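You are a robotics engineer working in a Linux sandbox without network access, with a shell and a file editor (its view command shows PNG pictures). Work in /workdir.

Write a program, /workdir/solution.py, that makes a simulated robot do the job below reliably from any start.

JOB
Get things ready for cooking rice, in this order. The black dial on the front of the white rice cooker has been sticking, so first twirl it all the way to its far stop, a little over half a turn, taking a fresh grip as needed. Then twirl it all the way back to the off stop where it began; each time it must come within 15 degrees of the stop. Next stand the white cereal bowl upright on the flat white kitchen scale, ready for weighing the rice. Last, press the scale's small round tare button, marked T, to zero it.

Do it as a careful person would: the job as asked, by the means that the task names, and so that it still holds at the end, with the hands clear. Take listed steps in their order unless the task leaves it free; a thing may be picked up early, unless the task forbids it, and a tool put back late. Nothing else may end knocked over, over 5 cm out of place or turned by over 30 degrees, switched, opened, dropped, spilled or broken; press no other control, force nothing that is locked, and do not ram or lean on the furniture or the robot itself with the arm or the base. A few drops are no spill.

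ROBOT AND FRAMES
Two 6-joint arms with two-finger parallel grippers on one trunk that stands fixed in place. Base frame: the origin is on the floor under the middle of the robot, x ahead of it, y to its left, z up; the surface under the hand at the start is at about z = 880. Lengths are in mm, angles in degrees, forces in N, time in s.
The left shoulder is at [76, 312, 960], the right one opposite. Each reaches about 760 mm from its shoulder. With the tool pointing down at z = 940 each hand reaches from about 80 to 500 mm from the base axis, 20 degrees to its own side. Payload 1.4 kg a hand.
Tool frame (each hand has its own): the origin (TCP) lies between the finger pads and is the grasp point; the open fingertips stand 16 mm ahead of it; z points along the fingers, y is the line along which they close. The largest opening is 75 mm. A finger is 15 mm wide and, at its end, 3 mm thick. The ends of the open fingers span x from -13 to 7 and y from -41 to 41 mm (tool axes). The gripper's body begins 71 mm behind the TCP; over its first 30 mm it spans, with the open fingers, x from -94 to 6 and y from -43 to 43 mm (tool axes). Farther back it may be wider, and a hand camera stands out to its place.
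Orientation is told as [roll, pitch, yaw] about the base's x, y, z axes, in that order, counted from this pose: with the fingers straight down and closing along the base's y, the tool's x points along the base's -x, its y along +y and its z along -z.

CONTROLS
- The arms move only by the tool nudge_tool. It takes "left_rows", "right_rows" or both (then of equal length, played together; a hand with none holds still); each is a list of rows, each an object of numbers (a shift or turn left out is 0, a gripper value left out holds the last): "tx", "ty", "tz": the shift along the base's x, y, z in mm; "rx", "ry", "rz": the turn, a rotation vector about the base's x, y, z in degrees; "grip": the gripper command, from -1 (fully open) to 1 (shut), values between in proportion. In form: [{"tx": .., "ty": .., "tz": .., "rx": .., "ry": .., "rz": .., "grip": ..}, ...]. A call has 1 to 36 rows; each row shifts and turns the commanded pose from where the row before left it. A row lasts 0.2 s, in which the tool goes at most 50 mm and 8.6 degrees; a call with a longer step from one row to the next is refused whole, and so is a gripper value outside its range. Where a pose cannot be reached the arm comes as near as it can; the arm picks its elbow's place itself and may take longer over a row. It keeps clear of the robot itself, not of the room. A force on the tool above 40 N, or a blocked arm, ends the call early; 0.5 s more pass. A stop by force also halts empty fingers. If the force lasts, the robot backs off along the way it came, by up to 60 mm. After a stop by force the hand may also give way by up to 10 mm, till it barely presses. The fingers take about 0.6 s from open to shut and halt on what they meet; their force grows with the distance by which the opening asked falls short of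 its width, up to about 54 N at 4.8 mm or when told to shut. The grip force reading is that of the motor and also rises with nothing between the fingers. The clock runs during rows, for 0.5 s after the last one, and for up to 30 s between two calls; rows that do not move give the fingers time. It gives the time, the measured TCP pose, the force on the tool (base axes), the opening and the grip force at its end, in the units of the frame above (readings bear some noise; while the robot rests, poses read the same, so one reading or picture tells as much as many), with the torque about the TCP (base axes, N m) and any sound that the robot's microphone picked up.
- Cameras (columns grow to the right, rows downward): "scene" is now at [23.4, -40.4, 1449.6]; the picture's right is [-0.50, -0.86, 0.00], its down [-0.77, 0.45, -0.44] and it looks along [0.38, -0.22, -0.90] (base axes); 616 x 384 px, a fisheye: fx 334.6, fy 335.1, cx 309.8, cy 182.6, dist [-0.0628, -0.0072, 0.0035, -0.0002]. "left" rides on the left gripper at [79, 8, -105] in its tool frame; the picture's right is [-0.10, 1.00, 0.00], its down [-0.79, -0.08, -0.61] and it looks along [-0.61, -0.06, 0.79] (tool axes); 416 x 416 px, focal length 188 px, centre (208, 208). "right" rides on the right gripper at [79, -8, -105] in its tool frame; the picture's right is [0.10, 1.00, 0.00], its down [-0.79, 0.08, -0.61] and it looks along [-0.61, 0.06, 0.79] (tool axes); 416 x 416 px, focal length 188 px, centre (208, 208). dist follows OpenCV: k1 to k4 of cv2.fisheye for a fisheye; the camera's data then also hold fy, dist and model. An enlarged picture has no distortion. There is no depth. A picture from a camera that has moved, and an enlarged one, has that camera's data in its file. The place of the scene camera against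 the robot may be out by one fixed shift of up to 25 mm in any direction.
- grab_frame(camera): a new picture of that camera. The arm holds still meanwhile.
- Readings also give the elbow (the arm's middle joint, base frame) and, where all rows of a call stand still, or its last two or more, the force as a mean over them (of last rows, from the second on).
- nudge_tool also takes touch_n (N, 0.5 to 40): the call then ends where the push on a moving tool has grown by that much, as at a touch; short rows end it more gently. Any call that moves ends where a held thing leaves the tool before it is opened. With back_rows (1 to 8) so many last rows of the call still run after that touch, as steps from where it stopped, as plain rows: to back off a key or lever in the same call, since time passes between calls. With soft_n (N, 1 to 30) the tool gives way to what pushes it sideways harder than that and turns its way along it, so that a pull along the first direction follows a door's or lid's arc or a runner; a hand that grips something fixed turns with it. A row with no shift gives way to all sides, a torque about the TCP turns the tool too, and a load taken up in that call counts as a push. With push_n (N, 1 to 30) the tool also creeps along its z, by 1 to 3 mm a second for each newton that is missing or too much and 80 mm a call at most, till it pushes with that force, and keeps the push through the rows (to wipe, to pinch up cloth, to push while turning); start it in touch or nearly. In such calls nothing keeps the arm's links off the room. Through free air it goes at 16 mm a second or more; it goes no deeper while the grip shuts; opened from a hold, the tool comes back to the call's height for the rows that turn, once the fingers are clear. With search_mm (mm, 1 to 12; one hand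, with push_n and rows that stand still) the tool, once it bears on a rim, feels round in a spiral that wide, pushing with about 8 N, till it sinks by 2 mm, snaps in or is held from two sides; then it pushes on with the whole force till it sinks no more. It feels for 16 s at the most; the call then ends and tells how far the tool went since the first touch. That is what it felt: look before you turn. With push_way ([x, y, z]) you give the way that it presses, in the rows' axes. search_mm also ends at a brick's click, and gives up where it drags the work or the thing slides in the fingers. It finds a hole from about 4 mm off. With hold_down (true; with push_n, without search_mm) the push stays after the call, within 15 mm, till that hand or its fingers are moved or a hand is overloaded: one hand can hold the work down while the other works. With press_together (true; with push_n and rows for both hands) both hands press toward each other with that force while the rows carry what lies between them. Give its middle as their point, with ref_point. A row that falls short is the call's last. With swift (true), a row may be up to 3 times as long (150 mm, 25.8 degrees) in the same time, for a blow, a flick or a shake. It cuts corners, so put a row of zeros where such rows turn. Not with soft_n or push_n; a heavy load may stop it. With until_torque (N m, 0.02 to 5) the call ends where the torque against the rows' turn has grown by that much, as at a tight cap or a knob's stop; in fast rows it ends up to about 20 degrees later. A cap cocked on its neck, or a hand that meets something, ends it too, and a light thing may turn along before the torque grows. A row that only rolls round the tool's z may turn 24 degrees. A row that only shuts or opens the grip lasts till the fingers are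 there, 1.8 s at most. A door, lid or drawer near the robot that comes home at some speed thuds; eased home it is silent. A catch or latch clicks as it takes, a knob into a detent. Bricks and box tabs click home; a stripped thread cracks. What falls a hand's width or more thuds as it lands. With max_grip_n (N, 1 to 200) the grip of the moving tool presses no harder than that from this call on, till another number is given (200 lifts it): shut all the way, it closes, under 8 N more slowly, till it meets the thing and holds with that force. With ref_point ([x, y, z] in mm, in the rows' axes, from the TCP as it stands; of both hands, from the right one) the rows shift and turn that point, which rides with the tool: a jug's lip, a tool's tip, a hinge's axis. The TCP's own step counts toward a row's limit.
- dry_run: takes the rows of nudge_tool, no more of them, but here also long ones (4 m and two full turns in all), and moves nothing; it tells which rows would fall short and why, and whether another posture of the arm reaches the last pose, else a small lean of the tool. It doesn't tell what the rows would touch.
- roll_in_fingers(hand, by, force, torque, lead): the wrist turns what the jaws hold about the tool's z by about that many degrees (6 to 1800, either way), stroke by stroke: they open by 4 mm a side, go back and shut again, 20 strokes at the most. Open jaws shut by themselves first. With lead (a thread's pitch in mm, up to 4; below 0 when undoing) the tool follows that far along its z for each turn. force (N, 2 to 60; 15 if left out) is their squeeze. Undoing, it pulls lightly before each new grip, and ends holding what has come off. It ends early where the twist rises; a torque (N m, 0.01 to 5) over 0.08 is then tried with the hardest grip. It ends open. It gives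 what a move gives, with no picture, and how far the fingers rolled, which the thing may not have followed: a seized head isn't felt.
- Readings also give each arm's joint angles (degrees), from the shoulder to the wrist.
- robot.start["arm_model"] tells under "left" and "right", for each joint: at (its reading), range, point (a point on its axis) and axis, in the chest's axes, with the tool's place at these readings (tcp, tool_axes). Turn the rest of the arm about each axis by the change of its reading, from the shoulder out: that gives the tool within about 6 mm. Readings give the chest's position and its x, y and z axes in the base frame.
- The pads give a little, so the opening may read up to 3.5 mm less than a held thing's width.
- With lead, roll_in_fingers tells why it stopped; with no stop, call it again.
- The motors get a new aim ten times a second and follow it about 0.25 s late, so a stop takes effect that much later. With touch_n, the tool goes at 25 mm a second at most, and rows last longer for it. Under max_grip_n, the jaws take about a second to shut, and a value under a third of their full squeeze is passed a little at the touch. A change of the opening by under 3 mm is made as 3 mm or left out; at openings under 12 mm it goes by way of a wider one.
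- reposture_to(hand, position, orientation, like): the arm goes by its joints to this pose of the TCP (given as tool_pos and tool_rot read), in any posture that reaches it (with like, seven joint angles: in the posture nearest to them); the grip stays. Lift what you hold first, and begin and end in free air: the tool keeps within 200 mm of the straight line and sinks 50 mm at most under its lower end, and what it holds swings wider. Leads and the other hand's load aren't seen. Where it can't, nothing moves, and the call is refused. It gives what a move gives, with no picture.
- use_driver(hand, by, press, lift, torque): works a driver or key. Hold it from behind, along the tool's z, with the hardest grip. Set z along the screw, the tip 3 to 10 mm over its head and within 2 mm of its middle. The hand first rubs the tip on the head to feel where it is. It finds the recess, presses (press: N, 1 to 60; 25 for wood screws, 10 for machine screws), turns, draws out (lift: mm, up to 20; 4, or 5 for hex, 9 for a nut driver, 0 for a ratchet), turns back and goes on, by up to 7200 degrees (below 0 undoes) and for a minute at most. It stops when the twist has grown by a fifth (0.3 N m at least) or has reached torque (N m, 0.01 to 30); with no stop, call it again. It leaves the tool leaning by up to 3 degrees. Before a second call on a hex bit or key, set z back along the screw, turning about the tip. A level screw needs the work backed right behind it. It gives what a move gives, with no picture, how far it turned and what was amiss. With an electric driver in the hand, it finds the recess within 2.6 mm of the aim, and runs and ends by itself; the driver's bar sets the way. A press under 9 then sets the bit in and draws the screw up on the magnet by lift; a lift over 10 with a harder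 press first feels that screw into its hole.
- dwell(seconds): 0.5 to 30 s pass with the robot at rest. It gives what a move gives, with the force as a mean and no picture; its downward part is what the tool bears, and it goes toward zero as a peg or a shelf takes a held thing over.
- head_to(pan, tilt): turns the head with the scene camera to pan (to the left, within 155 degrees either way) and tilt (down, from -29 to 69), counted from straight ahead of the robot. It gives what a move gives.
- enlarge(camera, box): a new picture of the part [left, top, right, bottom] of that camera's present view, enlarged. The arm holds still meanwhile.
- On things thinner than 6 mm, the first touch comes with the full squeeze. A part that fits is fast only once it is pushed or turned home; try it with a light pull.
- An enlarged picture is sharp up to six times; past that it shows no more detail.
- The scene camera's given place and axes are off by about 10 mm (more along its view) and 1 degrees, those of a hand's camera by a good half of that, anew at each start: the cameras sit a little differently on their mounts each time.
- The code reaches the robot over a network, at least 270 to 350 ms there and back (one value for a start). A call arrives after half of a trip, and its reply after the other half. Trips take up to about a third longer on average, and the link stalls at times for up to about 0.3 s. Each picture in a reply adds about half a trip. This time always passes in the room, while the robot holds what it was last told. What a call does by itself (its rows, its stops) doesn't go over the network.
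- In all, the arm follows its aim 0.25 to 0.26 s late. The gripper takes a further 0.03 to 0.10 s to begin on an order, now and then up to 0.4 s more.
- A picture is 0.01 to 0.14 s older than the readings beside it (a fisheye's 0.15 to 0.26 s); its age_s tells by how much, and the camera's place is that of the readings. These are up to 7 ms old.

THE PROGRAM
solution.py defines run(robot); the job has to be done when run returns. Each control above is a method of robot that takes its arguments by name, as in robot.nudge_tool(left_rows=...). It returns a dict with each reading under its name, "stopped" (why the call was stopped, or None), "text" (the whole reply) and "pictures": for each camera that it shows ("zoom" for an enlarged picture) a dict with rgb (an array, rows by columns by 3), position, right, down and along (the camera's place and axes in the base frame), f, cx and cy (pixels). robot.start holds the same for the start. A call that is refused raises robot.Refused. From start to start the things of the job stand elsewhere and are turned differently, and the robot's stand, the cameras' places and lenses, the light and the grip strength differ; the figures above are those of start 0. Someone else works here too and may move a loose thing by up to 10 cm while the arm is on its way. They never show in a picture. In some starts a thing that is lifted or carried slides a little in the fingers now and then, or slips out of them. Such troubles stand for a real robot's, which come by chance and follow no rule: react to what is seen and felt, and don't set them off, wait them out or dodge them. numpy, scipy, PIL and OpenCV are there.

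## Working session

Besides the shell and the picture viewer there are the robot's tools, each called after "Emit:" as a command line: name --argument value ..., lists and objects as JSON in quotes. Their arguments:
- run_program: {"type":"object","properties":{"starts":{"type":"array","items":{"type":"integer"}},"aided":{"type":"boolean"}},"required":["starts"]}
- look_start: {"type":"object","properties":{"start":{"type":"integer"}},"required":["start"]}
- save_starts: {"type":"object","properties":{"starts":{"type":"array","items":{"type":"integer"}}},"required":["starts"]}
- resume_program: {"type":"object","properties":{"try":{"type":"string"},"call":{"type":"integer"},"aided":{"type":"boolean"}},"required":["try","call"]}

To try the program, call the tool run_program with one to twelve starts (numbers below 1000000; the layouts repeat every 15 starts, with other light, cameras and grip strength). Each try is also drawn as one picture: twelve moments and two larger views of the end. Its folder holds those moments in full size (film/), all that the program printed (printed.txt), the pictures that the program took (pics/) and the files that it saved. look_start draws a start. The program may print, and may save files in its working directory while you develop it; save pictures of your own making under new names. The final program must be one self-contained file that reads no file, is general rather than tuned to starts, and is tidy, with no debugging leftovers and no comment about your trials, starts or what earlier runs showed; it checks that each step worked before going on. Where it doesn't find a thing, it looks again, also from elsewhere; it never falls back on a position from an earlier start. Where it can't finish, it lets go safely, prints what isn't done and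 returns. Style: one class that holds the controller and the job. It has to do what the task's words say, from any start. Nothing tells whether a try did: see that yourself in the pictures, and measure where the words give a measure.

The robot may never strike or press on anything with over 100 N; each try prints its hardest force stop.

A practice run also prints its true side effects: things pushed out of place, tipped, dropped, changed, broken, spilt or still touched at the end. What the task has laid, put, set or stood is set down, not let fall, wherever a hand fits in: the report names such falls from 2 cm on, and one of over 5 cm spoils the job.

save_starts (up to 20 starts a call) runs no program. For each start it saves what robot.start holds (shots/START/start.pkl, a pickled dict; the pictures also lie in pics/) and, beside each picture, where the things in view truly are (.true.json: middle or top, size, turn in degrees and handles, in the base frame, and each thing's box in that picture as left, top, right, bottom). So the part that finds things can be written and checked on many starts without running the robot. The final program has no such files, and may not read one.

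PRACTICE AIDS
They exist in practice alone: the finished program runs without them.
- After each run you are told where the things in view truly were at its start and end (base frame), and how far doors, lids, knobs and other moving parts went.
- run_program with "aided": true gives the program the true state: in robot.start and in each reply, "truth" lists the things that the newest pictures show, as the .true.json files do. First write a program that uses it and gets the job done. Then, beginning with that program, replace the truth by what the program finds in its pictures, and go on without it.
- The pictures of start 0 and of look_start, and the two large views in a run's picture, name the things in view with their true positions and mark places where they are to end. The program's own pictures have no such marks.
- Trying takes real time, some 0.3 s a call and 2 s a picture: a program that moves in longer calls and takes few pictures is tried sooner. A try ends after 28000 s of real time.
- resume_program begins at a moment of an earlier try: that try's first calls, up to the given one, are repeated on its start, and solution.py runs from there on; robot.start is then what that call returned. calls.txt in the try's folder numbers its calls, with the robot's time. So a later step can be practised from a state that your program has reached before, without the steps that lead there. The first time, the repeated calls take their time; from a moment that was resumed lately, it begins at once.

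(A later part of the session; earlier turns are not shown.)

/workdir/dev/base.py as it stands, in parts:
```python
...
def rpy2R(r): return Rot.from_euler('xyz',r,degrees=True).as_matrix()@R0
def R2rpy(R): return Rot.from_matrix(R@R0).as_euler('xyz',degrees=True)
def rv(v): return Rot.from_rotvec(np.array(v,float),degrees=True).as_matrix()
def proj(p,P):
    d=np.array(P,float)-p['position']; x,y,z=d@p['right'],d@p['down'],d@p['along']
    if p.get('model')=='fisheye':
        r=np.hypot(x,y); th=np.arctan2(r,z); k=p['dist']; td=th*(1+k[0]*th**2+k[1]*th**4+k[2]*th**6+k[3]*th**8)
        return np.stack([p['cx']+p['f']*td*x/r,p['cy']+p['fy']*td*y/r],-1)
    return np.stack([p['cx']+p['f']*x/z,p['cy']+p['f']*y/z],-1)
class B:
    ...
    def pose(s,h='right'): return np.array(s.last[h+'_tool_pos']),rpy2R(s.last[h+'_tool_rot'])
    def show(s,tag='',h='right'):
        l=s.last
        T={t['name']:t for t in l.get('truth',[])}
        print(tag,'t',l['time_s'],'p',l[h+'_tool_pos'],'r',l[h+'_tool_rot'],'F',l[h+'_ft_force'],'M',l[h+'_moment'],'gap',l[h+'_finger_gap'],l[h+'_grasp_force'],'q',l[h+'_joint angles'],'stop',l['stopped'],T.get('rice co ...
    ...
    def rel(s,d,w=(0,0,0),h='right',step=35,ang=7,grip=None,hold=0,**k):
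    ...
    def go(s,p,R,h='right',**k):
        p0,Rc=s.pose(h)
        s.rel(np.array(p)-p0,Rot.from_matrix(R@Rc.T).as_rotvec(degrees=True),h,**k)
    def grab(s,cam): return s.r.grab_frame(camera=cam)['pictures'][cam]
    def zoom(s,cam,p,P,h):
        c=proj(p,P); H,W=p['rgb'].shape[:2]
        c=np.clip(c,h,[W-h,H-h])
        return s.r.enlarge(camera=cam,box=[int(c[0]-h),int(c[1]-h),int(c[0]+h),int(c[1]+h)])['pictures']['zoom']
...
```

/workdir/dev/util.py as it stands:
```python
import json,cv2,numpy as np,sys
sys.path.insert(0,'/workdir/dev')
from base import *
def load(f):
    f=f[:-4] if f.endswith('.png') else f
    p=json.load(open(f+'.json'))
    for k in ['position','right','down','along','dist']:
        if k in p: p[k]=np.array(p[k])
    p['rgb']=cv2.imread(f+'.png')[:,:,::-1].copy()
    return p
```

Emit:
run_program --starts '[0]' --aided true

```text
start 0: the program ran to its end; ended at 26 s after 25 calls; force stops 0; side effects: none; picture: runs/005_start0/film.png
truly, at the start (base frame, mm): rice cooker heat dial middle [743.0, -250.0, 932.0], turned to 210.0 degrees (shut 210.0, open 0.0); cereal bowl middle [394.0, -143.0, 914.0], turned 67.0 degrees; kitchen scale pan top [548.0, 90.0, 898.0], turned -90.0 degrees; kitchen scale tare button middle [444.0, 35.0, 899.0], slid to -0.0 (shut 0.0, open 2.0); potato middle [430.0, 530.0, 906.0], turned -90.0 degrees; peeled garlic clove middle [430.0, 649.0, 885.0], turned -90.0 degrees; tomato middle [429.0, 749.0, 906.0]; rice cooker lid middle [873.0, -250.0, 1095.0], turned -90.0 degrees; rice cooker middle [873.0, -250.0, 975.0], turned -90.0 degrees; kitchen scale middle [530.0, 90.0, 889.0], turned -90.0 degrees
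truly, at the end (base frame, mm): rice cooker heat dial middle [743.0, -250.0, 932.0], turned to 210.0 degrees (shut 210.0, open 0.0); cereal bowl middle [394.0, -143.0, 914.0], turned 67.0 degrees; kitchen scale pan top [548.0, 90.0, 898.0], turned -90.0 degrees; kitchen scale tare button middle [444.0, 35.0, 899.0], slid to -0.0 (shut 0.0, open 2.0); potato middle [430.0, 530.0, 906.0], turned -90.0 degrees; rice cooker middle [873.0, -250.0, 975.0], turned -90.0 degrees; rice cooker lid middle [873.0, -250.0, 1095.0], turned -90.0 degrees; peeled garlic clove middle [430.0, 649.0, 885.0], turned -90.0 degrees; tomato middle [429.0, 749.0, 906.0]; kitchen scale middle [530.0, 90.0, 889.0], turned -90.0 degrees; rice cooker cord middle [1006.0, -148.0, 909.0]; wooden pestle middle [881.0, 44.0, 898.0], turned -82.0 degrees; rice cooker plug middle [1038.0, -80.0, 1040.0], turned -90.0 degrees
truly, parts that move: rice cooker heat dial turns from 210 (shut) to 0 (open) degrees: 210 at the start, 210 to 210 on the way, 210 at the end; kitchen scale tare button slides from 0 (shut) to 2 (open) mm: -0 at the start, -0 to -0 on the way, -0 at the end
seen [211.5 245.4  12.9  20.5]
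    [ 466.1 -274.2 1079.6] [ 0.9366  0.0622 -0.3448] 0.018 pred [212.3 185.2] seen [211.4 259.6  12.8  19.8]
 t 7.6 p [588.5, -266.5, 1031.4] r [-0.1, -31.8, 0.2] F [2.8, 0.4, -0.1] M [0.01, 0.09, 0.08] gap 75.1 0.1 q [4.0, 53.0, 0.0, 16.9, 78.3, 92.1, 3.2] stop None 210.0 {}
    [ 466.  -274.2 1078.4] [ 0.9342  0.0623 -0.3514] 0.047 pred [212.1 187.2] seen [210.9 285.5  12.9  20.9]
    [ 466.  -274.2 1078.4] [ 0.9342  0.0623 -0.3514] 0.042 pred [212.1 187.2] seen [211.  285.4  12.9  19.1]
 t 10.7 p [669.9, -247.5, 993.8] r [1.4, -62.4, -1.2] F [-11.0, -1.5, -3.1] M [0.05, -0.12, 0.03] gap 75.1 0.1 q [6.1, 34.6, 0.0, 76.7, 6.4, 95.1, 3.4] stop None 210.0 {}
    [ 541.5 -254.8  971.8] [0.984  0.0575 0.1685] 0.043 pred [206.3 138.1] seen [407.4 205.   16.8  18.5]
    [ 539.3 -254.6  968.4] [0.9857 0.0578 0.1585] 0.028 pred [205.7 143.8] seen [409.4 193.4  13.5  20.6]
    [ 539.4 -254.6  968.5] [0.9856 0.0578 0.1589] 0.033 pred [205.7 143.6] seen [204.7 145.1  54.5  58.2]
    [ 541.1 -254.5  971. ] [0.9843 0.0575 0.1668] 0.027 pred [205.9 139.3] seen [203.8 121.   58.8  63.5]
 t 16.3 p [671.2, -247.1, 992.8] r [1.3, -62.0, -1.1] F [-7.8, 0.2, -2.0] M [0.07, -0.04, 0.01] gap 75.1 0.0 q [6.1, 35.2, 0.0, 75.7, 7.2, 95.1, 3.4] stop None 210.0 {}
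    [ 541.4 -254.4  971.3] [0.9841 0.0577 0.168 ] 0.033 pred [205.8 138.7] seen [396.7 147.3  42.6  62.8]
    [ 541.4 -254.3  971.4] [0.9841 0.0578 0.1681] 0.038 pred [205.7 138.5] seen [284.4 198.3  13.1  20. ]
 t 19.0 p [640.2, -250.7, 1001.6] r [-1.0, -49.9, 0.8] F [-4.0, -0.6, -1.0] M [0.04, -0.04, -0.01] gap 75.1 0.1 q [6.0, 36.2, 0.0, 63.5, 30.5, 95.1, 3.4] stop None 210.0 {}
    [ 508.9 -257.9 1008.2] [ 0.9973  0.0587 -0.0441] 0.025 pred [207.3 158.2] seen [409.1 190.   13.5  21.7]
    [ 508.9 -257.9 1008.2] [ 0.9973  0.0587 -0.0441] 0.043 pred [207.3 158.2] seen [406.4 193.9  20.1  33. ]
    [ 508.9 -257.9 1008.2] [ 0.9973  0.0587 -0.044 ] 0.041 pred [207.3 158.2] seen [136.8  35.3  88.7  96.1]
    [ 508.9 -257.9 1008.2] [ 0.9973  0.0587 -0.044 ] 0.026 pred [207.3 158.2] seen [409.2 189.   13.8  18.7]
 t 24.6 p [640.3, -250.7, 1001.7] r [-1.0, -49.9, 0.8] F [-4.3, -1.4, -1.4] M [0.01, 0.0, -0.02] gap 75.1 0.1 q [6.0, 36.3, 0.0, 63.5, 30.5, 95.1, 3.4] stop None 210.0 {}
    [ 509.  -257.8 1008.3] [ 0.9973  0.0588 -0.0437] 0.045 pred [207.3 158. ] seen [125.9 149.5  13.9  20.9]
    [ 509.1 -257.8 1008.3] [ 0.9973  0.0588 -0.0437] 0.017 pred [207.3 158. ] seen [159.7  16.5  37.1  47.6]
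```

```bash
cd /workdir; cat runs/005*/printed.txt; cat runs/004*/calls.txt | tail -12
```

```text
    [ 373.7 -310.  1090.8] [ 0.908   0.0564 -0.4152] 0.034 pred [224.1 215.4] seen [348.2  23.7  47.6  65.6]
 t 1.9 p [587.4, -266.7, 1038.7] r [0.0, -32.6, 0.1] F [-0.8, -0.9, 0.7] M [-0.02, 0.02, 0.04] gap 75.1 0.2 q [4.0, 51.8, 0.0, 17.9, 77.8, 92.1, 3.2] stop None 210.0 {}
    [ 465.5 -274.5 1074. ] [ 0.9265  0.0613 -0.3712] 0.034 pred [212.  193.7] seen [400.9 201.   26.   38.5]
    [ 466.1 -274.1 1068.4] [ 0.9178  0.0608 -0.3925] 0.028 pred [211.4 200.9] seen [211.2 253.2  12.4  19.8]
    [ 466.1 -274.2 1079.5] [ 0.9364  0.0622 -0.3453] 0.023 pred [212.3 185.4] seen [211.5 245.4  12.9  20.5]
    [ 466.1 -274.2 1079.6] [ 0.9366  0.0622 -0.3448] 0.018 pred [212.3 185.2] seen [211.4 259.6  12.8  19.8]
 t 7.6 p [588.5, -266.5, 1031.4] r [-0.1, -31.8, 0.2] F [2.8, 0.4, -0.1] M [0.01, 0.09, 0.08] gap 75.1 0.1 q [4.0, 53.0, 0.0, 16.9, 78.3, 92.1, 3.2] stop None 210.0 {}
    [ 466.  -274.2 1078.4] [ 0.9342  0.0623 -0.3514] 0.047 pred [212.1 187.2] seen [210.9 285.5  12.9  20.9]
    [ 466.  -274.2 1078.4] [ 0.9342  0.0623 -0.3514] 0.042 pred [212.1 187.2] seen [211.  285.4  12.9  19.1]
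 t 10.7 p [669.9, -247.5, 993.8] r [1.4, -62.4, -1.2] F [-11.0, -1.5, -3.1] M [0.05, -0.12, 0.03] gap 75.1 0.1 q [6.1, 34.6, 0.0, 76.7, 6.4, 95.1, 3.4] stop None 210.0 {}
    [ 541.5 -254.8  971.8] [0.984  0.0575 0.1685] 0.043 pred [206.3 138.1] seen [407.4 205.   16.8  18.5]
    [ 539.3 -254.6  968.4] [0.9857 0.0578 0.1585] 0.028 pred [205.7 143.8] seen [409.4 193.4  13.5  20.6]
    [ 539.4 -254.6  968.5] [0.9856 0.0578 0.1589] 0.033 pred [205.7 143.6] seen [204.7 145.1  54.5  58.2]
    [ 541.1 -254.5  971. ] [0.9843 0.0575 0.1668] 0.027 pred [205.9 139.3] seen [203.8 121.   58.8  63.5]
 t 16.3 p [671.2, -247.1, 992.8] r [1.3, -62.0, -1.1] F [-7.8, 0.2, -2.0] M [0.07, -0.04, 0.01] gap 75.1 0.0 q [6.1, 35.2, 0.0, 75.7, 7.2, 95.1, 3.4] stop None 210.0 {}
    [ 541.4 -254.4  971.3] [0.9841 0.0577 0.168 ] 0.033 pred [205.8 138.7] seen [396.7 147.3  42.6  62.8]
    [ 541.4 -254.3  971.4] [0.9841 0.0578 0.1681] 0.038 pred [205.7 138.5] seen [284.4 198.3  13.1  20. ]
 t 19.0 p [640.2, -250.7, 1001.6] r [-1.0, -49.9, 0.8] F [-4.0, -0.6, -1.0] M [0.04, -0.04, -0.01] gap 75.1 0.1 q [6.0, 36.2, 0.0, 63.5, 30.5, 95.1, 3.4] stop None 210.0 {}
    [ 508.9 -257.9 1008.2] [ 0.9973  0.0587 -0.0441] 0.025 pred [207.3 158.2] seen [409.1 190.   13.5  21.7]
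    [ 508.9 -257.9 1008.2] [ 0.9973  0.0587 -0.0441] 0.043 pred [207.3 158.2] seen [406.4 193.9  20.1  33. ]
    [ 508.9 -257.9 1008.2] [ 0.9973  0.0587 -0.044 ] 0.041 pred [207.3 158.2] seen [136.8  35.3  88.7  96.1]
    [ 508.9 -257.9 1008.2] [ 0.9973  0.0587 -0.044 ] 0.026 pred [207.3 158.2] seen [409.2 189.   13.8  18.7]
 t 24.6 p [640.3, -250.7, 1001.7] r [-1.0, -49.9, 0.8] F [-4.3, -1.4, -1.4] M [0.01, 0.0, -0.02] gap 75.1 0.1 q [6.0, 36.3, 0.0, 63.5, 30.5, 95.1, 3.4] stop None 210.0 {}
    [ 509.  -257.8 1008.3] [ 0.9973  0.0588 -0.0437] 0.045 pred [207.3 158. ] seen [125.9 149.5  13.9  20.9]
    [ 509.1 -257.8 1008.3] [ 0.9973  0.0588 -0.0437] 0.017 pred [207.3 158. ] seen [159.7  16.5  37.1  47.6]
15 19.9 s nudge_tool
16 20.2 s grab_frame
17 20.6 s enlarge
18 24.9 s nudge_tool
19 25.2 s grab_frame
20 25.7 s enlarge
21 26.8 s nudge_tool
22 27.1 s grab_frame
23 27.6 s enlarge
24 29.8 s nudge_tool
25 30.1 s grab_frame
26 30.5 s enlarge
```

```bash
cd /workdir; python3 -c "
import sys,glob; sys.path.insert(0,'dev')
from util import *
ims=[]
for n in sorted(glob.glob('runs/005_start0/pics/*right.png'))[1:]:
    p=load(n)
    im=(255*(p['rgb'][:,:,::-1]/255.)**.6).astype('uint8'); c=proj(p,[753,-250,932])
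    cv2.circle(im,tuple(c.astype(int)),3,(0,0,255),-1); im=im[:330,80:340].copy(); cv2.putText(im,n[-13:-10],(4,14),0,.5,(0,255,255)); ims.append(im)
ims=ims[1:]
cv2.imwrite('/tmp/a.png',np.vstack([np.hstack(ims[i:i+6]) for i in (0,6,12)]))
"
```

```text
(no output)
```

View /tmp/a.png

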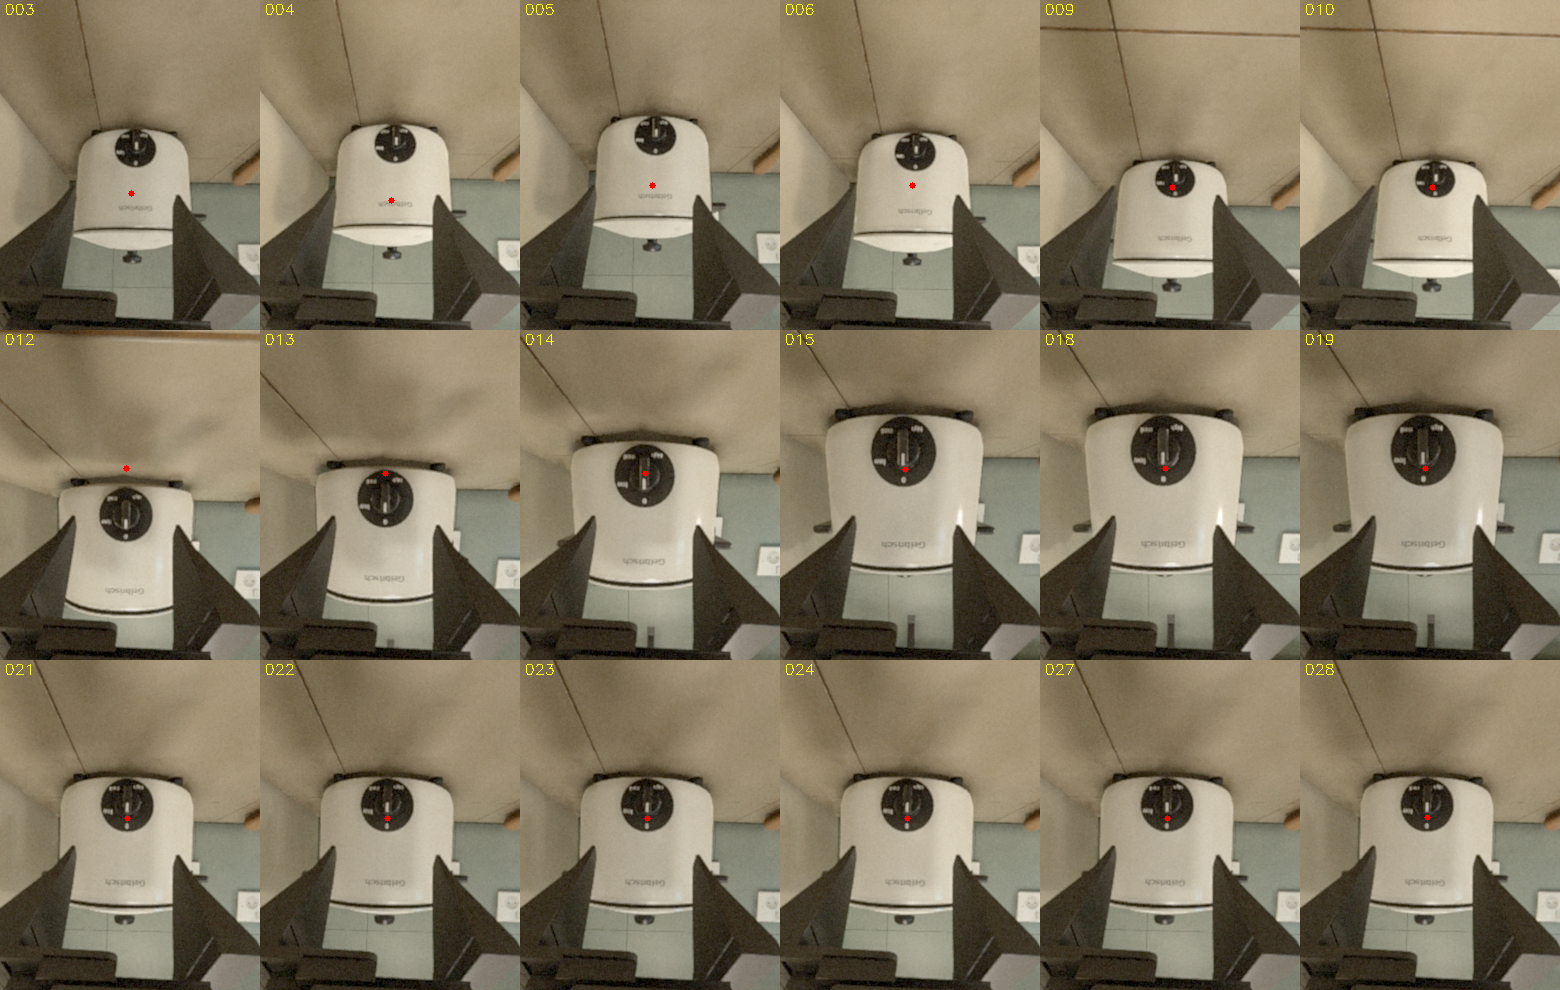

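```bash
cd /workdir; cat > dev/p1.py <<'EOF'
def run(robot):
    b=B(robot)
    robot.head_to(pan=-15,tilt=45)
    cam=b.grab('scene')['position']
    C=np.array([430,-100,1120.])
    v=C-cam; v/=np.linalg.norm(v)
    z=np.array([0,1.,0]); z-=v*(z@v); z/=np.linalg.norm(z)
    w=np.cross(z,v)
    for name,(x,y),g in [('side',(np.cross(v,z),v),-1),('side2',(np.cross(-v,z),-v),-1),('front',(v,np.cross(z,v)),-1),('front',(v,np.cross(z,v)),-0.25)]:
        R=np.stack([x,y,z],1)
        if x[2]>0: continue
        P=C+90*z+30*x
        b.go(P,R,hold=2,step=25,ang=4,grip=g); b.last=robot.dwell(seconds=2); b.show(name)
        p=b.grab('scene'); b.zoom('scene',p,C,110)
        b.zoom('scene',p,P-20*z-20*x,50)
        np.save('pose_%s_%d.npy'%(name,g*100),np.c_[b.pose()[1],b.pose()[0]])
EOF
cat dev/base.py dev/p1.py > solution.py
```

```text
(no output)
```

Emit:
run_program --starts '[0]' --aided true

```text
start 0: the program ran to its end; ended at 27 s after 17 calls; force stops 0; side effects: none; picture: runs/006_start0/film.png
truly, at the start (base frame, mm): rice cooker heat dial middle [743.0, -250.0, 932.0], turned to 210.0 degrees (shut 210.0, open 0.0); cereal bowl middle [394.0, -143.0, 914.0], turned 67.0 degrees; kitchen scale pan top [548.0, 90.0, 898.0], turned -90.0 degrees; kitchen scale tare button middle [444.0, 35.0, 899.0], slid to -0.0 (shut 0.0, open 2.0); potato middle [430.0, 530.0, 906.0], turned -90.0 degrees; peeled garlic clove middle [430.0, 649.0, 885.0], turned -90.0 degrees; tomato middle [429.0, 749.0, 906.0]; rice cooker lid middle [873.0, -250.0, 1095.0], turned -90.0 degrees; rice cooker middle [873.0, -250.0, 975.0], turned -90.0 degrees; kitchen scale middle [530.0, 90.0, 889.0], turned -90.0 degrees
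truly, at the end (base frame, mm): rice cooker heat dial middle [743.0, -250.0, 932.0], turned to 210.0 degrees (shut 210.0, open 0.0); cereal bowl middle [394.0, -143.0, 914.0], turned 67.0 degrees; kitchen scale pan top [548.0, 90.0, 898.0], turned -90.0 degrees; kitchen scale tare button middle [444.0, 35.0, 899.0], slid to -0.0 (shut 0.0, open 2.0); potato middle [430.0, 530.0, 906.0], turned -90.0 degrees; kitchen scale middle [530.0, 90.0, 889.0], turned -90.0 degrees; peeled garlic clove middle [430.0, 649.0, 885.0], turned -90.0 degrees; tomato middle [429.0, 749.0, 906.0]
truly, parts that move: rice cooker heat dial turns from 210 (shut) to 0 (open) degrees: 210 at the start, 210 to 210 on the way, 210 at the end; kitchen scale tare button slides from 0 (shut) to 2 (open) mm: -0 at the start, -0 to -0 on the way, -0 at the end
side2 t 10.1 p [419.3, -11.9, 1093.8] r [81.8, -46.3, -0.3] F [0.4, -1.0, 2.1] M [-0.06, 0.01, -0.06] gap 75.1 0.1 q [18.4, 11.9, 0.0, 105.5, -13.9, 25.3, 31.2] stop None 210.0 {}
front t 20.1 p [459.3, -13.4, 1085.2] r [-81.1, -45.2, 168.0] F [3.4, 0.4, 1.1] M [-0.02, 0.11, -0.02] gap 75.1 0.0 q [20.0, 8.9, 0.0, 110.4, -15.1, 26.3, -57.3] stop None 210.0 {}
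front t 25.7 p [459.7, -14.2, 1088.6] r [-81.8, -43.9, 168.8] F [2.1, 1.4, 0.3] M [-0.03, 0.1, -0.02] gap 47.0 0.0 q [19.8, 8.8, 0.0, 110.5, -15.6, 25.9, -58.1] stop None 210.0 {}
```

```bash
cd /workdir; ls runs/006*/ runs/006*/pics
```

```text
runs/006_start0/:
calls.txt
film
film.png
pics
pose_front_-100.npy
pose_front_-25.npy
pose_side2_-100.npy
printed.txt
solution.py

runs/006_start0/pics:
000_left.json
000_left.png
000_right.json
000_right.png
000_scene.json
000_scene.png
002_scene.json
002_scene.png
006_scene.json
006_scene.png
007_zoom.json
007_zoom.png
008_zoom.json
008_zoom.png
012_scene.json
012_scene.png
013_zoom.json
013_zoom.png
014_zoom.json
014_zoom.png
018_scene.json
018_scene.png
019_zoom.json
019_zoom.png
020_zoom.json
020_zoom.png
```

```bash
cd /workdir; python3 -c "
import sys,glob; sys.path.insert(0,'dev')
from util import *
ims=[]
for n,ps,ax,off in [('007','side2_-100',0,[0,0,0]),('013','front_-100',1,[-30,0,0]),('019','front_-25',1,[-30,0,0]),('008','side2_-100',0,[0,-40,0]),('014','front_-100',1,[0,0,0]),('020','front_-25',1,[0,0,0])]:
    p=load('runs/006_start0/pics/%s_zoom'%n); M=np.load('runs/006_start0/pose_%s.npy'%ps)
    im=(255*(p['rgb'][:,:,::-1]/255.)**.55).astype('uint8').copy()
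    for a in range(-100,101,20):
        for z in range(-260,21,20):
            q=np.array(off,float); q[ax]+=a; q[2]=z
            c=proj(p,M[:,:3]@q+M[:,3]); cv2.circle(im,tuple(c.round().astype(int)),3 if (a%100==0 and z%100==0) else 1,(0,0,255) if a and z else (255,0,0),-1)
    ims.append(im)
cv2.imwrite('/tmp/a.png',np.vstack([np.hstack(ims[i:i+3]) for i in (0,3)]))
"
```

```text
(no output)
```

View /tmp/a.png

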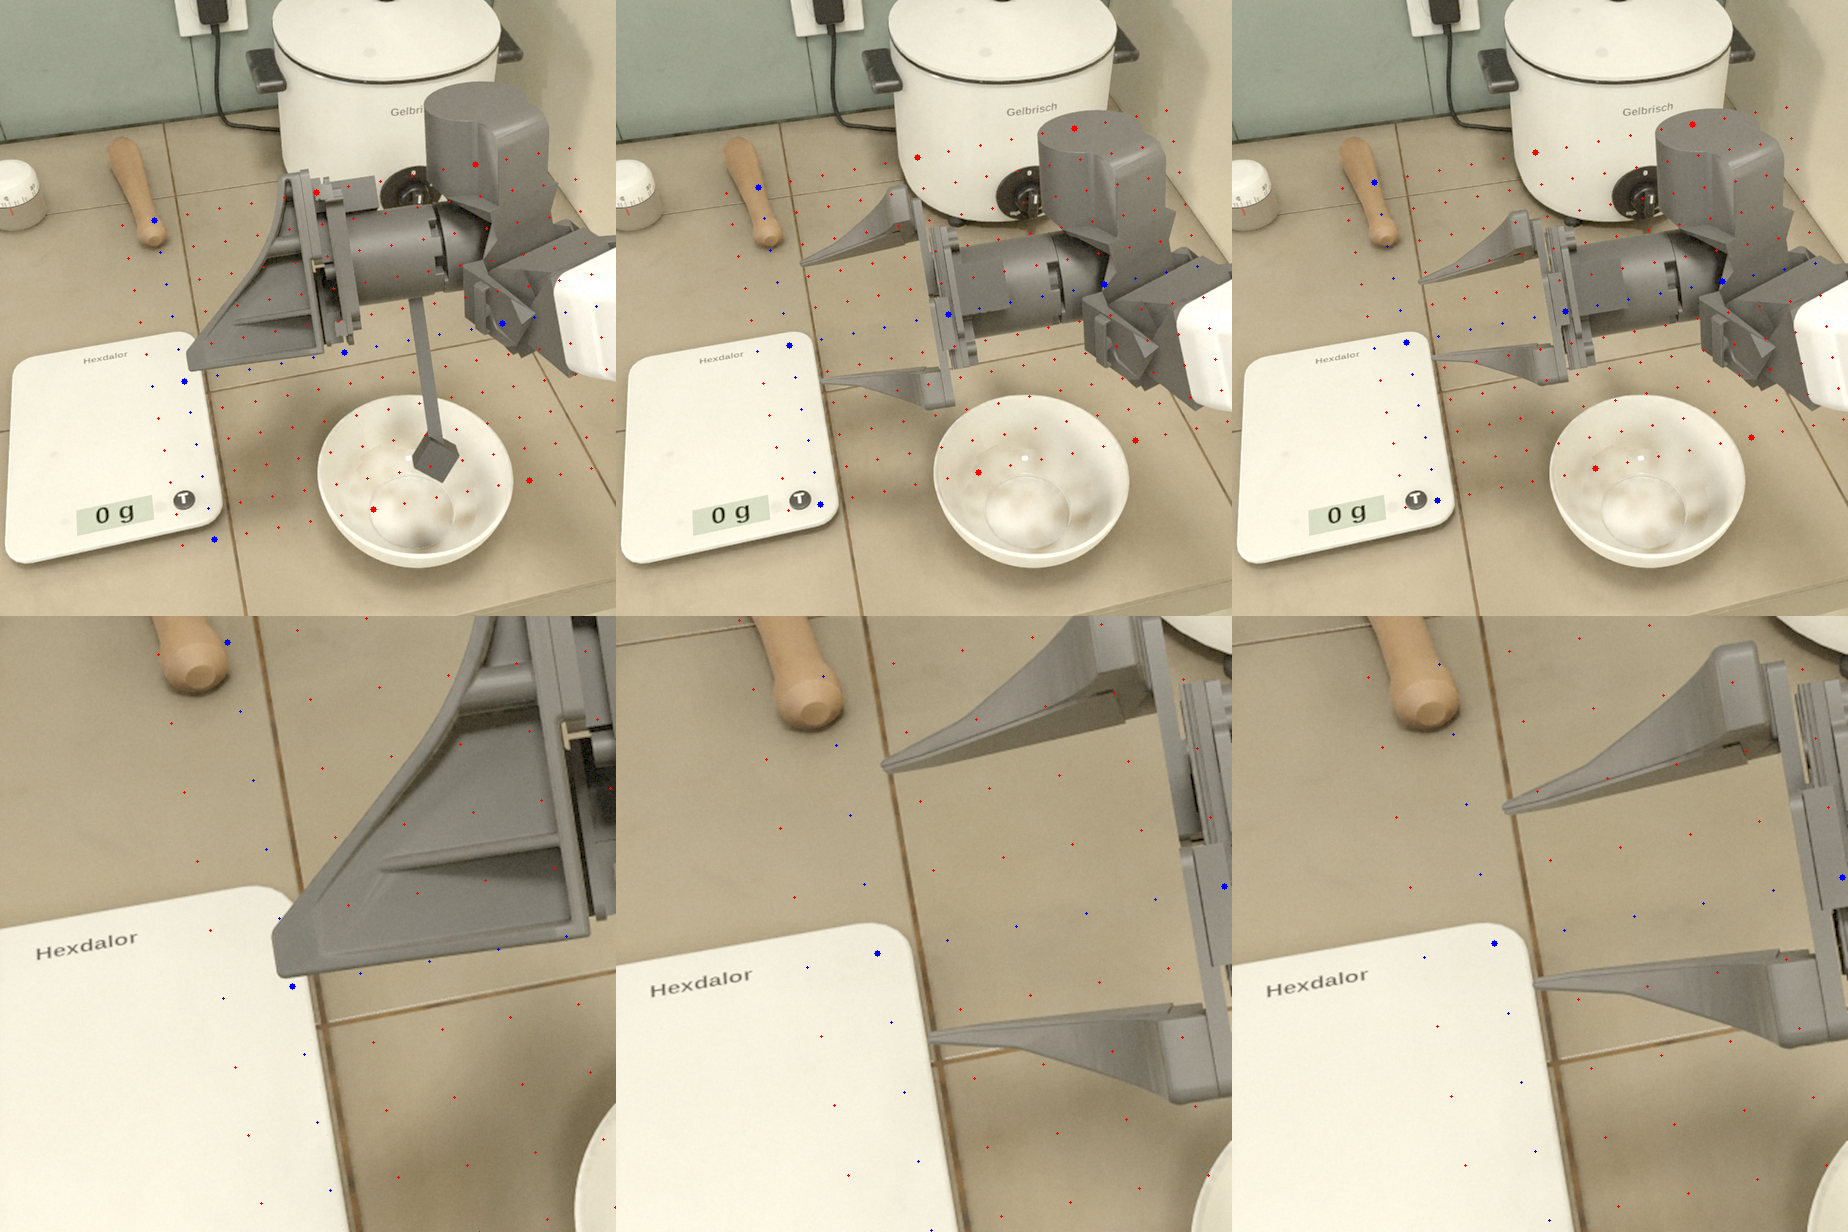

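```bash
cd /workdir; cat > dev/kin.py <<'EOF'
import sys; sys.path.insert(0,'/workdir/dev')
from base import *
S=pickle.load(open('/workdir/shots/0/start.pkl','rb'))
M=S['arm_model']['right']; I=[0,1,3,4,5,6]
AX=np.array(M['axis'])[I]; AX/=np.linalg.norm(AX,axis=1)[:,None]; PT=np.array(M['point'])[I]+[0,0,960]; Q0=np.array(M['at'])[I]; RG=np.array(M['range'])[I]
T0=np.array(M['tcp'])+[0,0,960]; A0=np.array(M['tool_axes']).T
def fk(q):
    R=np.eye(3); t=np.zeros(3); ax=[];pt=[]
    for a,p,d in zip(AX,PT,q-Q0):
        ax.append(R@a); pt.append(R@p+t)
        r=cv2.Rodrigues(a*np.radians(d))[0]
        t=R@(p-r@p)+t; R=R@r
    return R@T0+t,R@A0,np.array(ax),np.array(pt)
def ik(p,R,q=None):
    q=np.array([0,30,80,20,90,0.]) if q is None else q.copy()
    for i in range(60):
        P,A,ax,pt=fk(q); e=np.r_[p-P,200*cv2.Rodrigues(R@A.T)[0].ravel()]
        if np.linalg.norm(e)<.2: return q
        J=np.vstack([np.cross(ax,P-pt).T,200*ax.T])
        d=np.degrees(np.linalg.solve(J.T@J+25*np.eye(6),J.T@e)); q=np.clip(q+d*min(1,25/np.abs(d).max()),RG[:,0],RG[:,1]); q[2]=max(q[2],17)
    return None
def hull(g):
    P=[]
    for s in (1,-1):
        P+=[(x,s*(g/2+25),z,0) for x in (6,-94) for z in (-62,-78)]+[(x,s*43,z,0) for x in (6,-94) for z in (-78,-101)]
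    P+=[(88,-8,-118,17),(-44,0,-120,30),(-44,0,-180,32),(-44,0,-240,36)]
    return np.array(P,float)
if __name__=='__main__':
    Rf=rpy2R([0,-90,0])
    for D in ([755,-250,932],[805,-250,932],[805,-300,932]):
        D=np.array(D,float); print('dial',D)
        for sg in (1,-1):
          for al in (0,10,15,20,25,30):
            for be in (0,8,12,16):
                out=[]
                for ph in range(0,116,5):
                    R=rv([sg*ph,0,0])@rv([0,0,-sg*be])@rv([0,al,0])@Rf
                    p=D-[2,0,0]-16*R[:,2]
                    H=hull(44); c=((H[:,:3]@R.T+p)[:,2]-H[:,3]-880).min()
                    if c<13: continue
                    q=ik(p,R,np.array([0,40,70,0,90,sg*ph*1.]))
                    if q is not None and q[2]>40: out.append((ph,int(c),int(q[2])))
                if len(out)>6: print(sg,al,be,out[0],out[len(out)//2],out[-1],len(out))
EOF
python3 dev/kin.py
```

```text
dial [ 755. -250.  932.]
1 0 12 (65, 15, 83) (80, 21, 83) (95, 14, 83) 7
1 0 16 (60, 16, 80) (80, 27, 81) (95, 20, 81) 8
1 10 8 (60, 14, 79) (75, 19, 80) (90, 13, 80) 7
1 10 12 (55, 17, 77) (75, 25, 78) (90, 18, 79) 8
1 10 16 (45, 13, 74) (70, 32, 75) (95, 14, 77) 11
1 15 8 (55, 17, 75) (70, 23, 76) (85, 17, 77) 7
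1 15 12 (45, 16, 72) (70, 28, 74) (90, 16, 76) 10
1 15 16 (35, 13, 68) (65, 36, 71) (90, 20, 73) 12
1 20 8 (40, 15, 68) (65, 28, 71) (85, 17, 73) 10
1 20 12 (30, 15, 65) (60, 36, 68) (90, 14, 72) 13
1 20 16 (25, 16, 61) (60, 41, 65) (90, 18, 69) 14
1 25 8 (5, 13, 56) (45, 28, 62) (85, 18, 68) 17
1 25 12 (5, 14, 54) (45, 36, 59) (85, 22, 66) 17
1 25 16 (5, 15, 51) (50, 47, 56) (90, 15, 64) 18
1 30 0 (0, 25, 46) (40, 22, 56) (75, 15, 62) 16
1 30 8 (0, 25, 43) (45, 38, 52) (85, 18, 61) 18
1 30 12 (0, 25, 40) (45, 46, 49) (85, 20, 59) 18
1 30 16 (30, 45, 40) (60, 46, 49) (85, 23, 56) 12
-1 0 8 (60, 14, 82) (75, 15, 82) (90, 16, 81) 7
-1 0 12 (55, 13, 81) (75, 21, 80) (95, 14, 80) 9
-1 0 16 (55, 21, 80) (75, 27, 78) (95, 20, 77) 9
-1 10 8 (50, 16, 75) (70, 21, 75) (90, 13, 74) 9
-1 10 12 (45, 17, 74) (70, 26, 73) (90, 18, 73) 10
-1 10 16 (40, 17, 73) (70, 32, 71) (95, 14, 70) 12
-1 15 8 (40, 15, 70) (65, 25, 70) (85, 17, 70) 10
-1 15 12 (35, 16, 69) (65, 30, 68) (90, 16, 68) 12
-1 15 16 (30, 16, 68) (60, 38, 65) (90, 20, 65) 13
-1 20 8 (25, 14, 64) (55, 34, 63) (85, 17, 64) 13
-1 20 12 (20, 14, 63) (55, 39, 61) (90, 14, 62) 15
-1 20 16 (20, 17, 61) (55, 44, 58) (90, 18, 59) 15
-1 25 0 (10, 13, 57) (45, 24, 57) (75, 13, 58) 14
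-1 25 8 (5, 14, 57) (45, 39, 54) (85, 18, 56) 17
-1 25 12 (5, 15, 56) (45, 47, 52) (85, 22, 54) 17
-1 25 16 (5, 16, 55) (50, 50, 48) (90, 15, 51) 18
-1 30 0 (0, 25, 46) (40, 33, 44) (75, 15, 49) 16
-1 30 8 (0, 25, 46) (45, 49, 41) (85, 18, 47) 18
-1 30 12 (0, 25, 45) (20, 40, 40) (85, 20, 44) 9
dial [ 805. -250.  932.]
1 0 12 (65, 15, 60) (80, 21, 60) (95, 14, 61) 7
1 0 16 (60, 16, 56) (80, 27, 57) (95, 20, 58) 8
1 10 8 (60, 14, 55) (75, 19, 56) (90, 13, 56) 7
1 10 12 (55, 17, 51) (75, 25, 53) (90, 18, 54) 8
1 10 16 (45, 13, 46) (70, 32, 49) (95, 14, 51) 11
1 15 8 (55, 17, 48) (70, 23, 50) (85, 17, 51) 7
1 15 12 (45, 16, 43) (70, 28, 47) (90, 16, 49) 10
1 15 16 (60, 38, 40) (75, 32, 43) (90, 20, 45) 7
-1 0 8 (60, 14, 60) (75, 15, 59) (90, 16, 58) 7
-1 0 12 (55, 13, 58) (75, 21, 57) (95, 14, 56) 9
-1 0 16 (55, 21, 55) (75, 27, 54) (95, 20, 52) 9
-1 10 8 (50, 16, 49) (70, 21, 48) (90, 13, 48) 9
-1 10 12 (45, 17, 47) (70, 26, 45) (90, 18, 45) 10
-1 10 16 (40, 17, 44) (70, 32, 41) (95, 14, 40) 12
dial [ 805. -300.  932.]
1 0 12 (65, 15, 60) (80, 21, 60) (95, 14, 60) 7
1 0 16 (60, 16, 57) (80, 27, 56) (95, 20, 56) 8
1 10 8 (60, 14, 53) (75, 19, 54) (90, 13, 54) 7
1 10 12 (55, 17, 51) (75, 25, 51) (90, 18, 51) 8
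1 10 16 (45, 13, 47) (70, 32, 47) (95, 14, 48) 11
1 15 8 (55, 17, 46) (70, 23, 47) (85, 17, 47) 7
1 15 12 (45, 16, 42) (70, 28, 43) (90, 16, 45) 10
-1 0 8 (60, 14, 62) (75, 15, 62) (90, 16, 62) 7
-1 0 12 (55, 13, 60) (75, 21, 60) (95, 14, 60) 9
-1 0 16 (55, 21, 57) (75, 27, 56) (95, 20, 56) 9
-1 10 8 (50, 16, 53) (70, 21, 54) (90, 13, 54) 9
-1 10 12 (45, 17, 50) (70, 26, 51) (90, 18, 51) 10
-1 10 16 (40, 17, 47) (70, 32, 47) (95, 14, 48) 12
-1 15 8 (40, 15, 45) (65, 25, 46) (85, 17, 47) 10
-1 15 12 (35, 16, 42) (65, 30, 43) (90, 16, 45) 12
```

```bash
cd /workdir; cat > dev/p1.py <<'EOF'
def run(robot):
    b=B(robot)
    robot.head_to(pan=-15,tilt=45)
    Rf=rpy2R([0,-90,0]); D=np.array([755,-250,932.])
    def pose(ph,back,up=0):
        R=rv([ph,0,0])@rv([0,0,-12])@rv([0,10,0])@Rf
        return D-[back,0,-up]-16*R[:,2],R
    def look(scene=False):
        robot.enlarge(camera='right',box=[128,90,298,260])
        if scene:
            robot.enlarge(camera='scene',box=[290,60,410,180])
    b.go(*pose(70,110,90),step=25,ang=5); b.show('high')
    b.grab('right'); robot.enlarge(camera='right',box=[140,150,280,230])
    b.go(*pose(70,60,20),step=12,ang=4,grip=-0.25); b.show('mid')
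    b.grab('right'); look()
    b.go(*pose(70,45),step=8,ang=4); b.show('pre'); print(pose(70,45)[0],R2rpy(pose(70,45)[1]))
    b.go(*pose(70,45),step=8,ang=4); b.show('pre'); b.grab('right'); b.grab('scene'); look(True)
    for d in [(0,0,3),(0,0,3),(0,0,3),(0,0,-3),(0,0,-3),(0,0,-3),(0,3,0),(0,3,0),(0,3,0),(0,-3,0),(0,-3,0),(0,-3,0),(-3,0,0),(-3,0,0),(-3,0,0),(3,0,0),(3,0,0),(3,0,0)]:
        b.rel(d); b.show(str(d)); look()
    for ph in (55,90,55):
        b.go(*pose(ph,45),step=8,ang=4); b.show('ph%d'%ph); print(pose(ph,45)[0],R2rpy(pose(ph,45)[1])); look(True)
EOF
cat dev/base.py dev/p1.py > solution.py
```

```text
(no output)
```

Emit:
run_program --starts '[0]' --aided true

```text
start 0: the program ran to its end; ended at 50 s after 58 calls; force stops 0; side effects: none; picture: runs/007_start0/film.png
truly, at the start (base frame, mm): rice cooker heat dial middle [743.0, -250.0, 932.0], turned to 210.0 degrees (shut 210.0, open 0.0); cereal bowl middle [394.0, -143.0, 914.0], turned 67.0 degrees; kitchen scale pan top [548.0, 90.0, 898.0], turned -90.0 degrees; kitchen scale tare button middle [444.0, 35.0, 899.0], slid to -0.0 (shut 0.0, open 2.0); potato middle [430.0, 530.0, 906.0], turned -90.0 degrees; peeled garlic clove middle [430.0, 649.0, 885.0], turned -90.0 degrees; tomato middle [429.0, 749.0, 906.0]; rice cooker lid middle [873.0, -250.0, 1095.0], turned -90.0 degrees; rice cooker middle [873.0, -250.0, 975.0], turned -90.0 degrees; kitchen scale middle [530.0, 90.0, 889.0], turned -90.0 degrees
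truly, at the end (base frame, mm): rice cooker heat dial middle [743.0, -250.0, 932.0], turned to 210.0 degrees (shut 210.0, open 0.0); cereal bowl middle [394.0, -143.0, 914.0], turned 67.0 degrees; kitchen scale pan top [548.0, 90.0, 898.0], turned -90.0 degrees; kitchen scale tare button middle [444.0, 35.0, 899.0], slid to -0.0 (shut 0.0, open 2.0); rice cooker middle [873.0, -250.0, 975.0], turned -90.0 degrees; potato middle [430.0, 530.0, 906.0], turned -90.0 degrees; rice cooker lid middle [873.0, -250.0, 1095.0], turned -90.0 degrees; peeled garlic clove middle [430.0, 649.0, 885.0], turned -90.0 degrees; rice cooker cord middle [1006.0, -148.0, 909.0]; tomato middle [429.0, 749.0, 906.0]; wooden pestle middle [881.0, 44.0, 898.0], turned -82.0 degrees; kitchen scale middle [530.0, 90.0, 889.0], turned -90.0 degrees; rice cooker plug middle [1038.0, -80.0, 1040.0], turned -90.0 degrees
truly, parts that move: rice cooker heat dial turns from 210 (shut) to 0 (open) degrees: 210 at the start, 210 to 210 on the way, 210 at the end; kitchen scale tare button slides from 0 (shut) to 2 (open) mm: -0 at the start, -0 to -0 on the way, -0 at the end
, 43.6, 0.0, 94.0, -33.9, 84.5, 70.6] stop None 210.0 {}
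(0, -3, 0) t 28.4 p [696.8, -243.5, 940.0] r [75.7, -17.5, -80.0] F [-1.5, 0.6, 0.9] M [-0.03, 0.0, 0.02] gap 47.0 0.0 q [-0.1, 43.6, 0.0, 94.0, -33.9, 84.4, 70.6] stop None 210.0 {}
(0, -3, 0) t 29.9 p [696.8, -245.6, 939.9] r [75.6, -17.5, -80.1] F [0.3, 0.2, 0.5] M [-0.04, 0.06, -0.04] gap 47.0 0.0 q [-0.3, 43.6, 0.0, 94.1, -34.0, 84.4, 70.6] stop None 210.0 {}
(0, -3, 0) t 31.4 p [696.5, -248.4, 939.7] r [75.7, -17.4, -80.2] F [0.4, 0.2, 2.3] M [0.0, 0.01, 0.02] gap 47.0 0.0 q [-0.6, 43.6, 0.0, 94.2, -34.1, 84.1, 70.6] stop None 210.0 {}
(-3, 0, 0) t 32.8 p [694.3, -248.4, 936.1] r [75.4, -17.4, -80.1] F [2.7, 0.3, 0.8] M [-0.03, 0.06, 0.0] gap 47.0 0.2 q [-0.6, 43.6, 0.0, 95.1, -34.6, 84.1, 70.6] stop None 210.0 {}
(-3, 0, 0) t 34.3 p [691.0, -248.4, 930.6] r [74.8, -17.3, -79.9] F [5.8, 0.4, -0.8] M [-0.06, 0.06, -0.04] gap 47.0 0.1 q [-0.6, 43.5, 0.0, 96.0, -34.9, 84.1, 70.6] stop None 210.0 {}
(-3, 0, 0) t 35.8 p [687.8, -248.0, 924.9] r [74.0, -17.1, -79.7] F [4.8, -0.2, -1.4] M [-0.01, 0.06, -0.02] gap 47.0 0.0 q [-0.6, 43.5, 0.0, 96.9, -35.1, 84.2, 70.6] stop None 210.0 {}
(3, 0, 0) t 37.3 p [688.1, -248.4, 924.7] r [74.0, -17.1, -79.7] F [-2.6, 1.0, -0.5] M [-0.05, 0.01, -0.04] gap 47.0 0.1 q [-0.6, 43.6, 0.0, 96.8, -35.0, 84.1, 70.6] stop None 210.0 {}
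(3, 0, 0) t 38.7 p [692.0, -248.4, 932.1] r [75.0, -17.3, -80.0] F [-3.4, 0.5, 1.1] M [-0.04, 0.03, -0.01] gap 47.0 0.1 q [-0.6, 43.6, 0.0, 95.7, -35.0, 84.1, 70.6] stop None 210.0 {}
(3, 0, 0) t 40.2 p [695.7, -248.6, 938.8] r [75.9, -17.5, -80.3] F [-5.2, 0.1, 1.3] M [-0.01, -0.08, -0.03] gap 47.0 0.1 q [-0.6, 43.6, 0.0, 94.7, -34.8, 84.1, 70.6] stop None 210.0 {}
ph55 t 42.2 p [693.6, -252.1, 919.3] r [69.7, -31.5, -77.7] F [2.2, -1.2, -2.1] M [0.06, -0.03, 0.01] gap 47.0 0.1 q [0.9, 43.4, 0.0, 93.7, -29.9, 89.5, 56.7] stop None 210.0 {}
[ 694.58740255 -250.3968438   936.27719005] [ 71.54957409 -32.36346375 -78.39936476]
ph90 t 45.8 p [696.9, -250.5, 955.2] r [79.4, 1.1, -80.8] F [-1.7, 0.5, 2.4] M [-0.06, 0.13, -0.01] gap 47.0 0.1 q [-2.4, 44.9, 0.0, 94.9, -38.9, 78.4, 89.0] stop None 210.0 {}
[ 694.58740255 -252.77837084  935.27604872] [ 78.17713805   2.06902704 -80.21425338]
ph55 t 49.3 p [692.0, -252.8, 916.6] r [69.8, -31.1, -77.9] F [1.0, -0.7, -2.8] M [0.08, -0.07, 0.04] gap 47.0 0.1 q [0.8, 43.4, 0.0, 94.5, -30.7, 89.4, 57.1] stop None 210.0 {}
[ 694.58740255 -250.3968438   936.27719005] [ 71.54957409 -32.36346375 -78.39936476]
```

```bash
cd /workdir; cut -c1-190 runs/007*/printed.txt | head -16; ls runs/007*/pics/*.png | xargs -n1 basename | tr '\n' ' '
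```

```text
high t 5.6 p [627.9, -253.3, 1031.6] r [74.7, -17.9, -79.6] F [-1.8, 0.1, 2.5] M [-0.03, 0.12, 0.02] gap 75.1 0.1 q [-1.4, 20.6, 0.0, 106.9, -22.9, 83.3, 69.7] stop None 210.0 {}
mid t 8.9 p [677.8, -252.0, 949.0] r [74.1, -17.7, -79.6] F [-6.5, -0.1, 2.4] M [-0.06, 0.11, 0.02] gap 47.0 0.1 q [-1.0, 38.7, 0.0, 99.0, -32.5, 83.8, 69.9] stop None 210.0 {}
pre t 11.3 p [695.6, -251.7, 939.6] r [74.6, -17.8, -79.7] F [-6.4, -0.6, 2.2] M [-0.09, 0.03, 0.03] gap 47.0 0.0 q [-1.0, 43.2, 0.0, 93.9, -32.4, 83.8, 70.0] stop None 210.0 {}
[ 694.58740255 -251.49033993  936.0287376 ] [ 74.68011531 -17.6317417  -79.73354941]
pre t 12.3 p [697.1, -251.2, 941.3] r [75.6, -17.4, -80.1] F [-4.3, 0.0, 2.5] M [0.0, 0.14, 0.02] gap 47.0 0.1 q [-0.9, 43.5, 0.0, 94.0, -33.6, 83.8, 70.6] stop None 210.0 {}
(0, 0, 3) t 15.1 p [697.1, -251.1, 941.2] r [75.6, -17.4, -80.1] F [-0.4, -0.1, 0.9] M [-0.04, 0.0, 0.01] gap 47.0 0.2 q [-0.9, 43.5, 0.0, 94.0, -33.7, 83.8, 70.6] stop None 210.0 {}
(0, 0, 3) t 16.6 p [696.9, -251.0, 941.4] r [75.6, -17.4, -80.1] F [4.2, -0.3, -0.5] M [-0.05, -0.04, 0.02] gap 47.0 0.0 q [-0.9, 43.5, 0.0, 94.0, -33.7, 83.8, 70.6] stop None 210.0 {}
(0, 0, 3) t 18.1 p [696.8, -251.0, 940.7] r [75.4, -17.4, -80.1] F [3.3, -0.3, -1.7] M [-0.05, -0.09, -0.01] gap 47.0 0.1 q [-0.9, 43.5, 0.0, 94.0, -33.5, 83.8, 70.6] stop None 210.0 {}
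(0, 0, -3) t 19.6 p [696.9, -250.8, 940.4] r [75.4, -17.3, -80.1] F [-0.3, -0.9, 0.2] M [-0.02, -0.04, 0.03] gap 47.0 0.0 q [-0.9, 43.5, 0.0, 94.0, -33.5, 83.8, 70.6] stop None 210.0 {}
(0, 0, -3) t 21.1 p [696.8, -250.9, 940.5] r [75.5, -17.4, -80.1] F [0.7, -0.3, 0.6] M [-0.05, 0.05, -0.02] gap 47.0 0.0 q [-0.9, 43.5, 0.0, 94.0, -33.6, 83.8, 70.6] stop None 210.0 {}
(0, 0, -3) t 22.6 p [697.0, -250.9, 940.8] r [75.6, -17.4, -80.1] F [0.1, -0.3, 2.6] M [-0.05, 0.1, 0.01] gap 47.0 0.1 q [-0.9, 43.5, 0.0, 94.0, -33.7, 83.8, 70.6] stop None 210.0 {}
(0, 3, 0) t 24.0 p [696.9, -248.1, 940.5] r [75.6, -17.4, -80.0] F [-1.7, -0.3, 1.7] M [0.0, 0.03, 0.03] gap 47.0 0.0 q [-0.6, 43.6, 0.0, 94.0, -33.7, 83.9, 70.6] stop None 210.0 {}
(0, 3, 0) t 25.5 p [697.0, -244.6, 940.2] r [75.6, -17.5, -80.0] F [-1.8, -1.5, 1.8] M [-0.05, 0.02, 0.09] gap 47.0 0.0 q [-0.2, 43.6, 0.0, 94.0, -33.9, 84.3, 70.6] stop None 210.0 {}
(0, 3, 0) t 27.0 p [696.9, -243.1, 940.2] r [75.6, -17.5, -79.9] F [-0.9, 0.0, 1.0] M [0.0, 0.09, 0.05] gap 47.0 0.0 q [0.0, 43.6, 0.0, 94.0, -33.9, 84.5, 70.6] stop None 210.0 {}
(0, -3, 0) t 28.4 p [696.8, -243.5, 940.0] r [75.7, -17.5, -80.0] F [-1.5, 0.6, 0.9] M [-0.03, 0.0, 0.02] gap 47.0 0.0 q [-0.1, 43.6, 0.0, 94.0, -33.9, 84.4, 70.6] stop None 210.0 {}
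(0, -3, 0) t 29.9 p [696.8, -245.6, 939.9] r [75.6, -17.5, -80.1] F [0.3, 0.2, 0.5] M [-0.04, 0.06, -0.04] gap 47.0 0.0 q [-0.3, 43.6, 0.0, 94.1, -34.0, 84.4, 70.6] stop None 210.0 {}
000_left.png 000_right.png 000_scene.png 004_right.png 005_zoom.png 007_right.png 008_zoom.png 012_right.png 013_scene.png 014_zoom.png 015_zoom.png 017_zoom.png 019_zoom.png 022_zoom.png 024_zoom.png 026_zoom.png 028_zoom.png 031_zoom.png 033_zoom.png 035_zoom.png 037_zoom.png 040_zoom.png 042_zoom.png 044_zoom.png 046_zoom.png 049_zoom.png 051_zoom.png 053_zoom.png 055_zoom.png 058_zoom.png 059_zoom.png 061_zoom.png 062_zoom.png 065_zoom.png 066_zoom.png 
```

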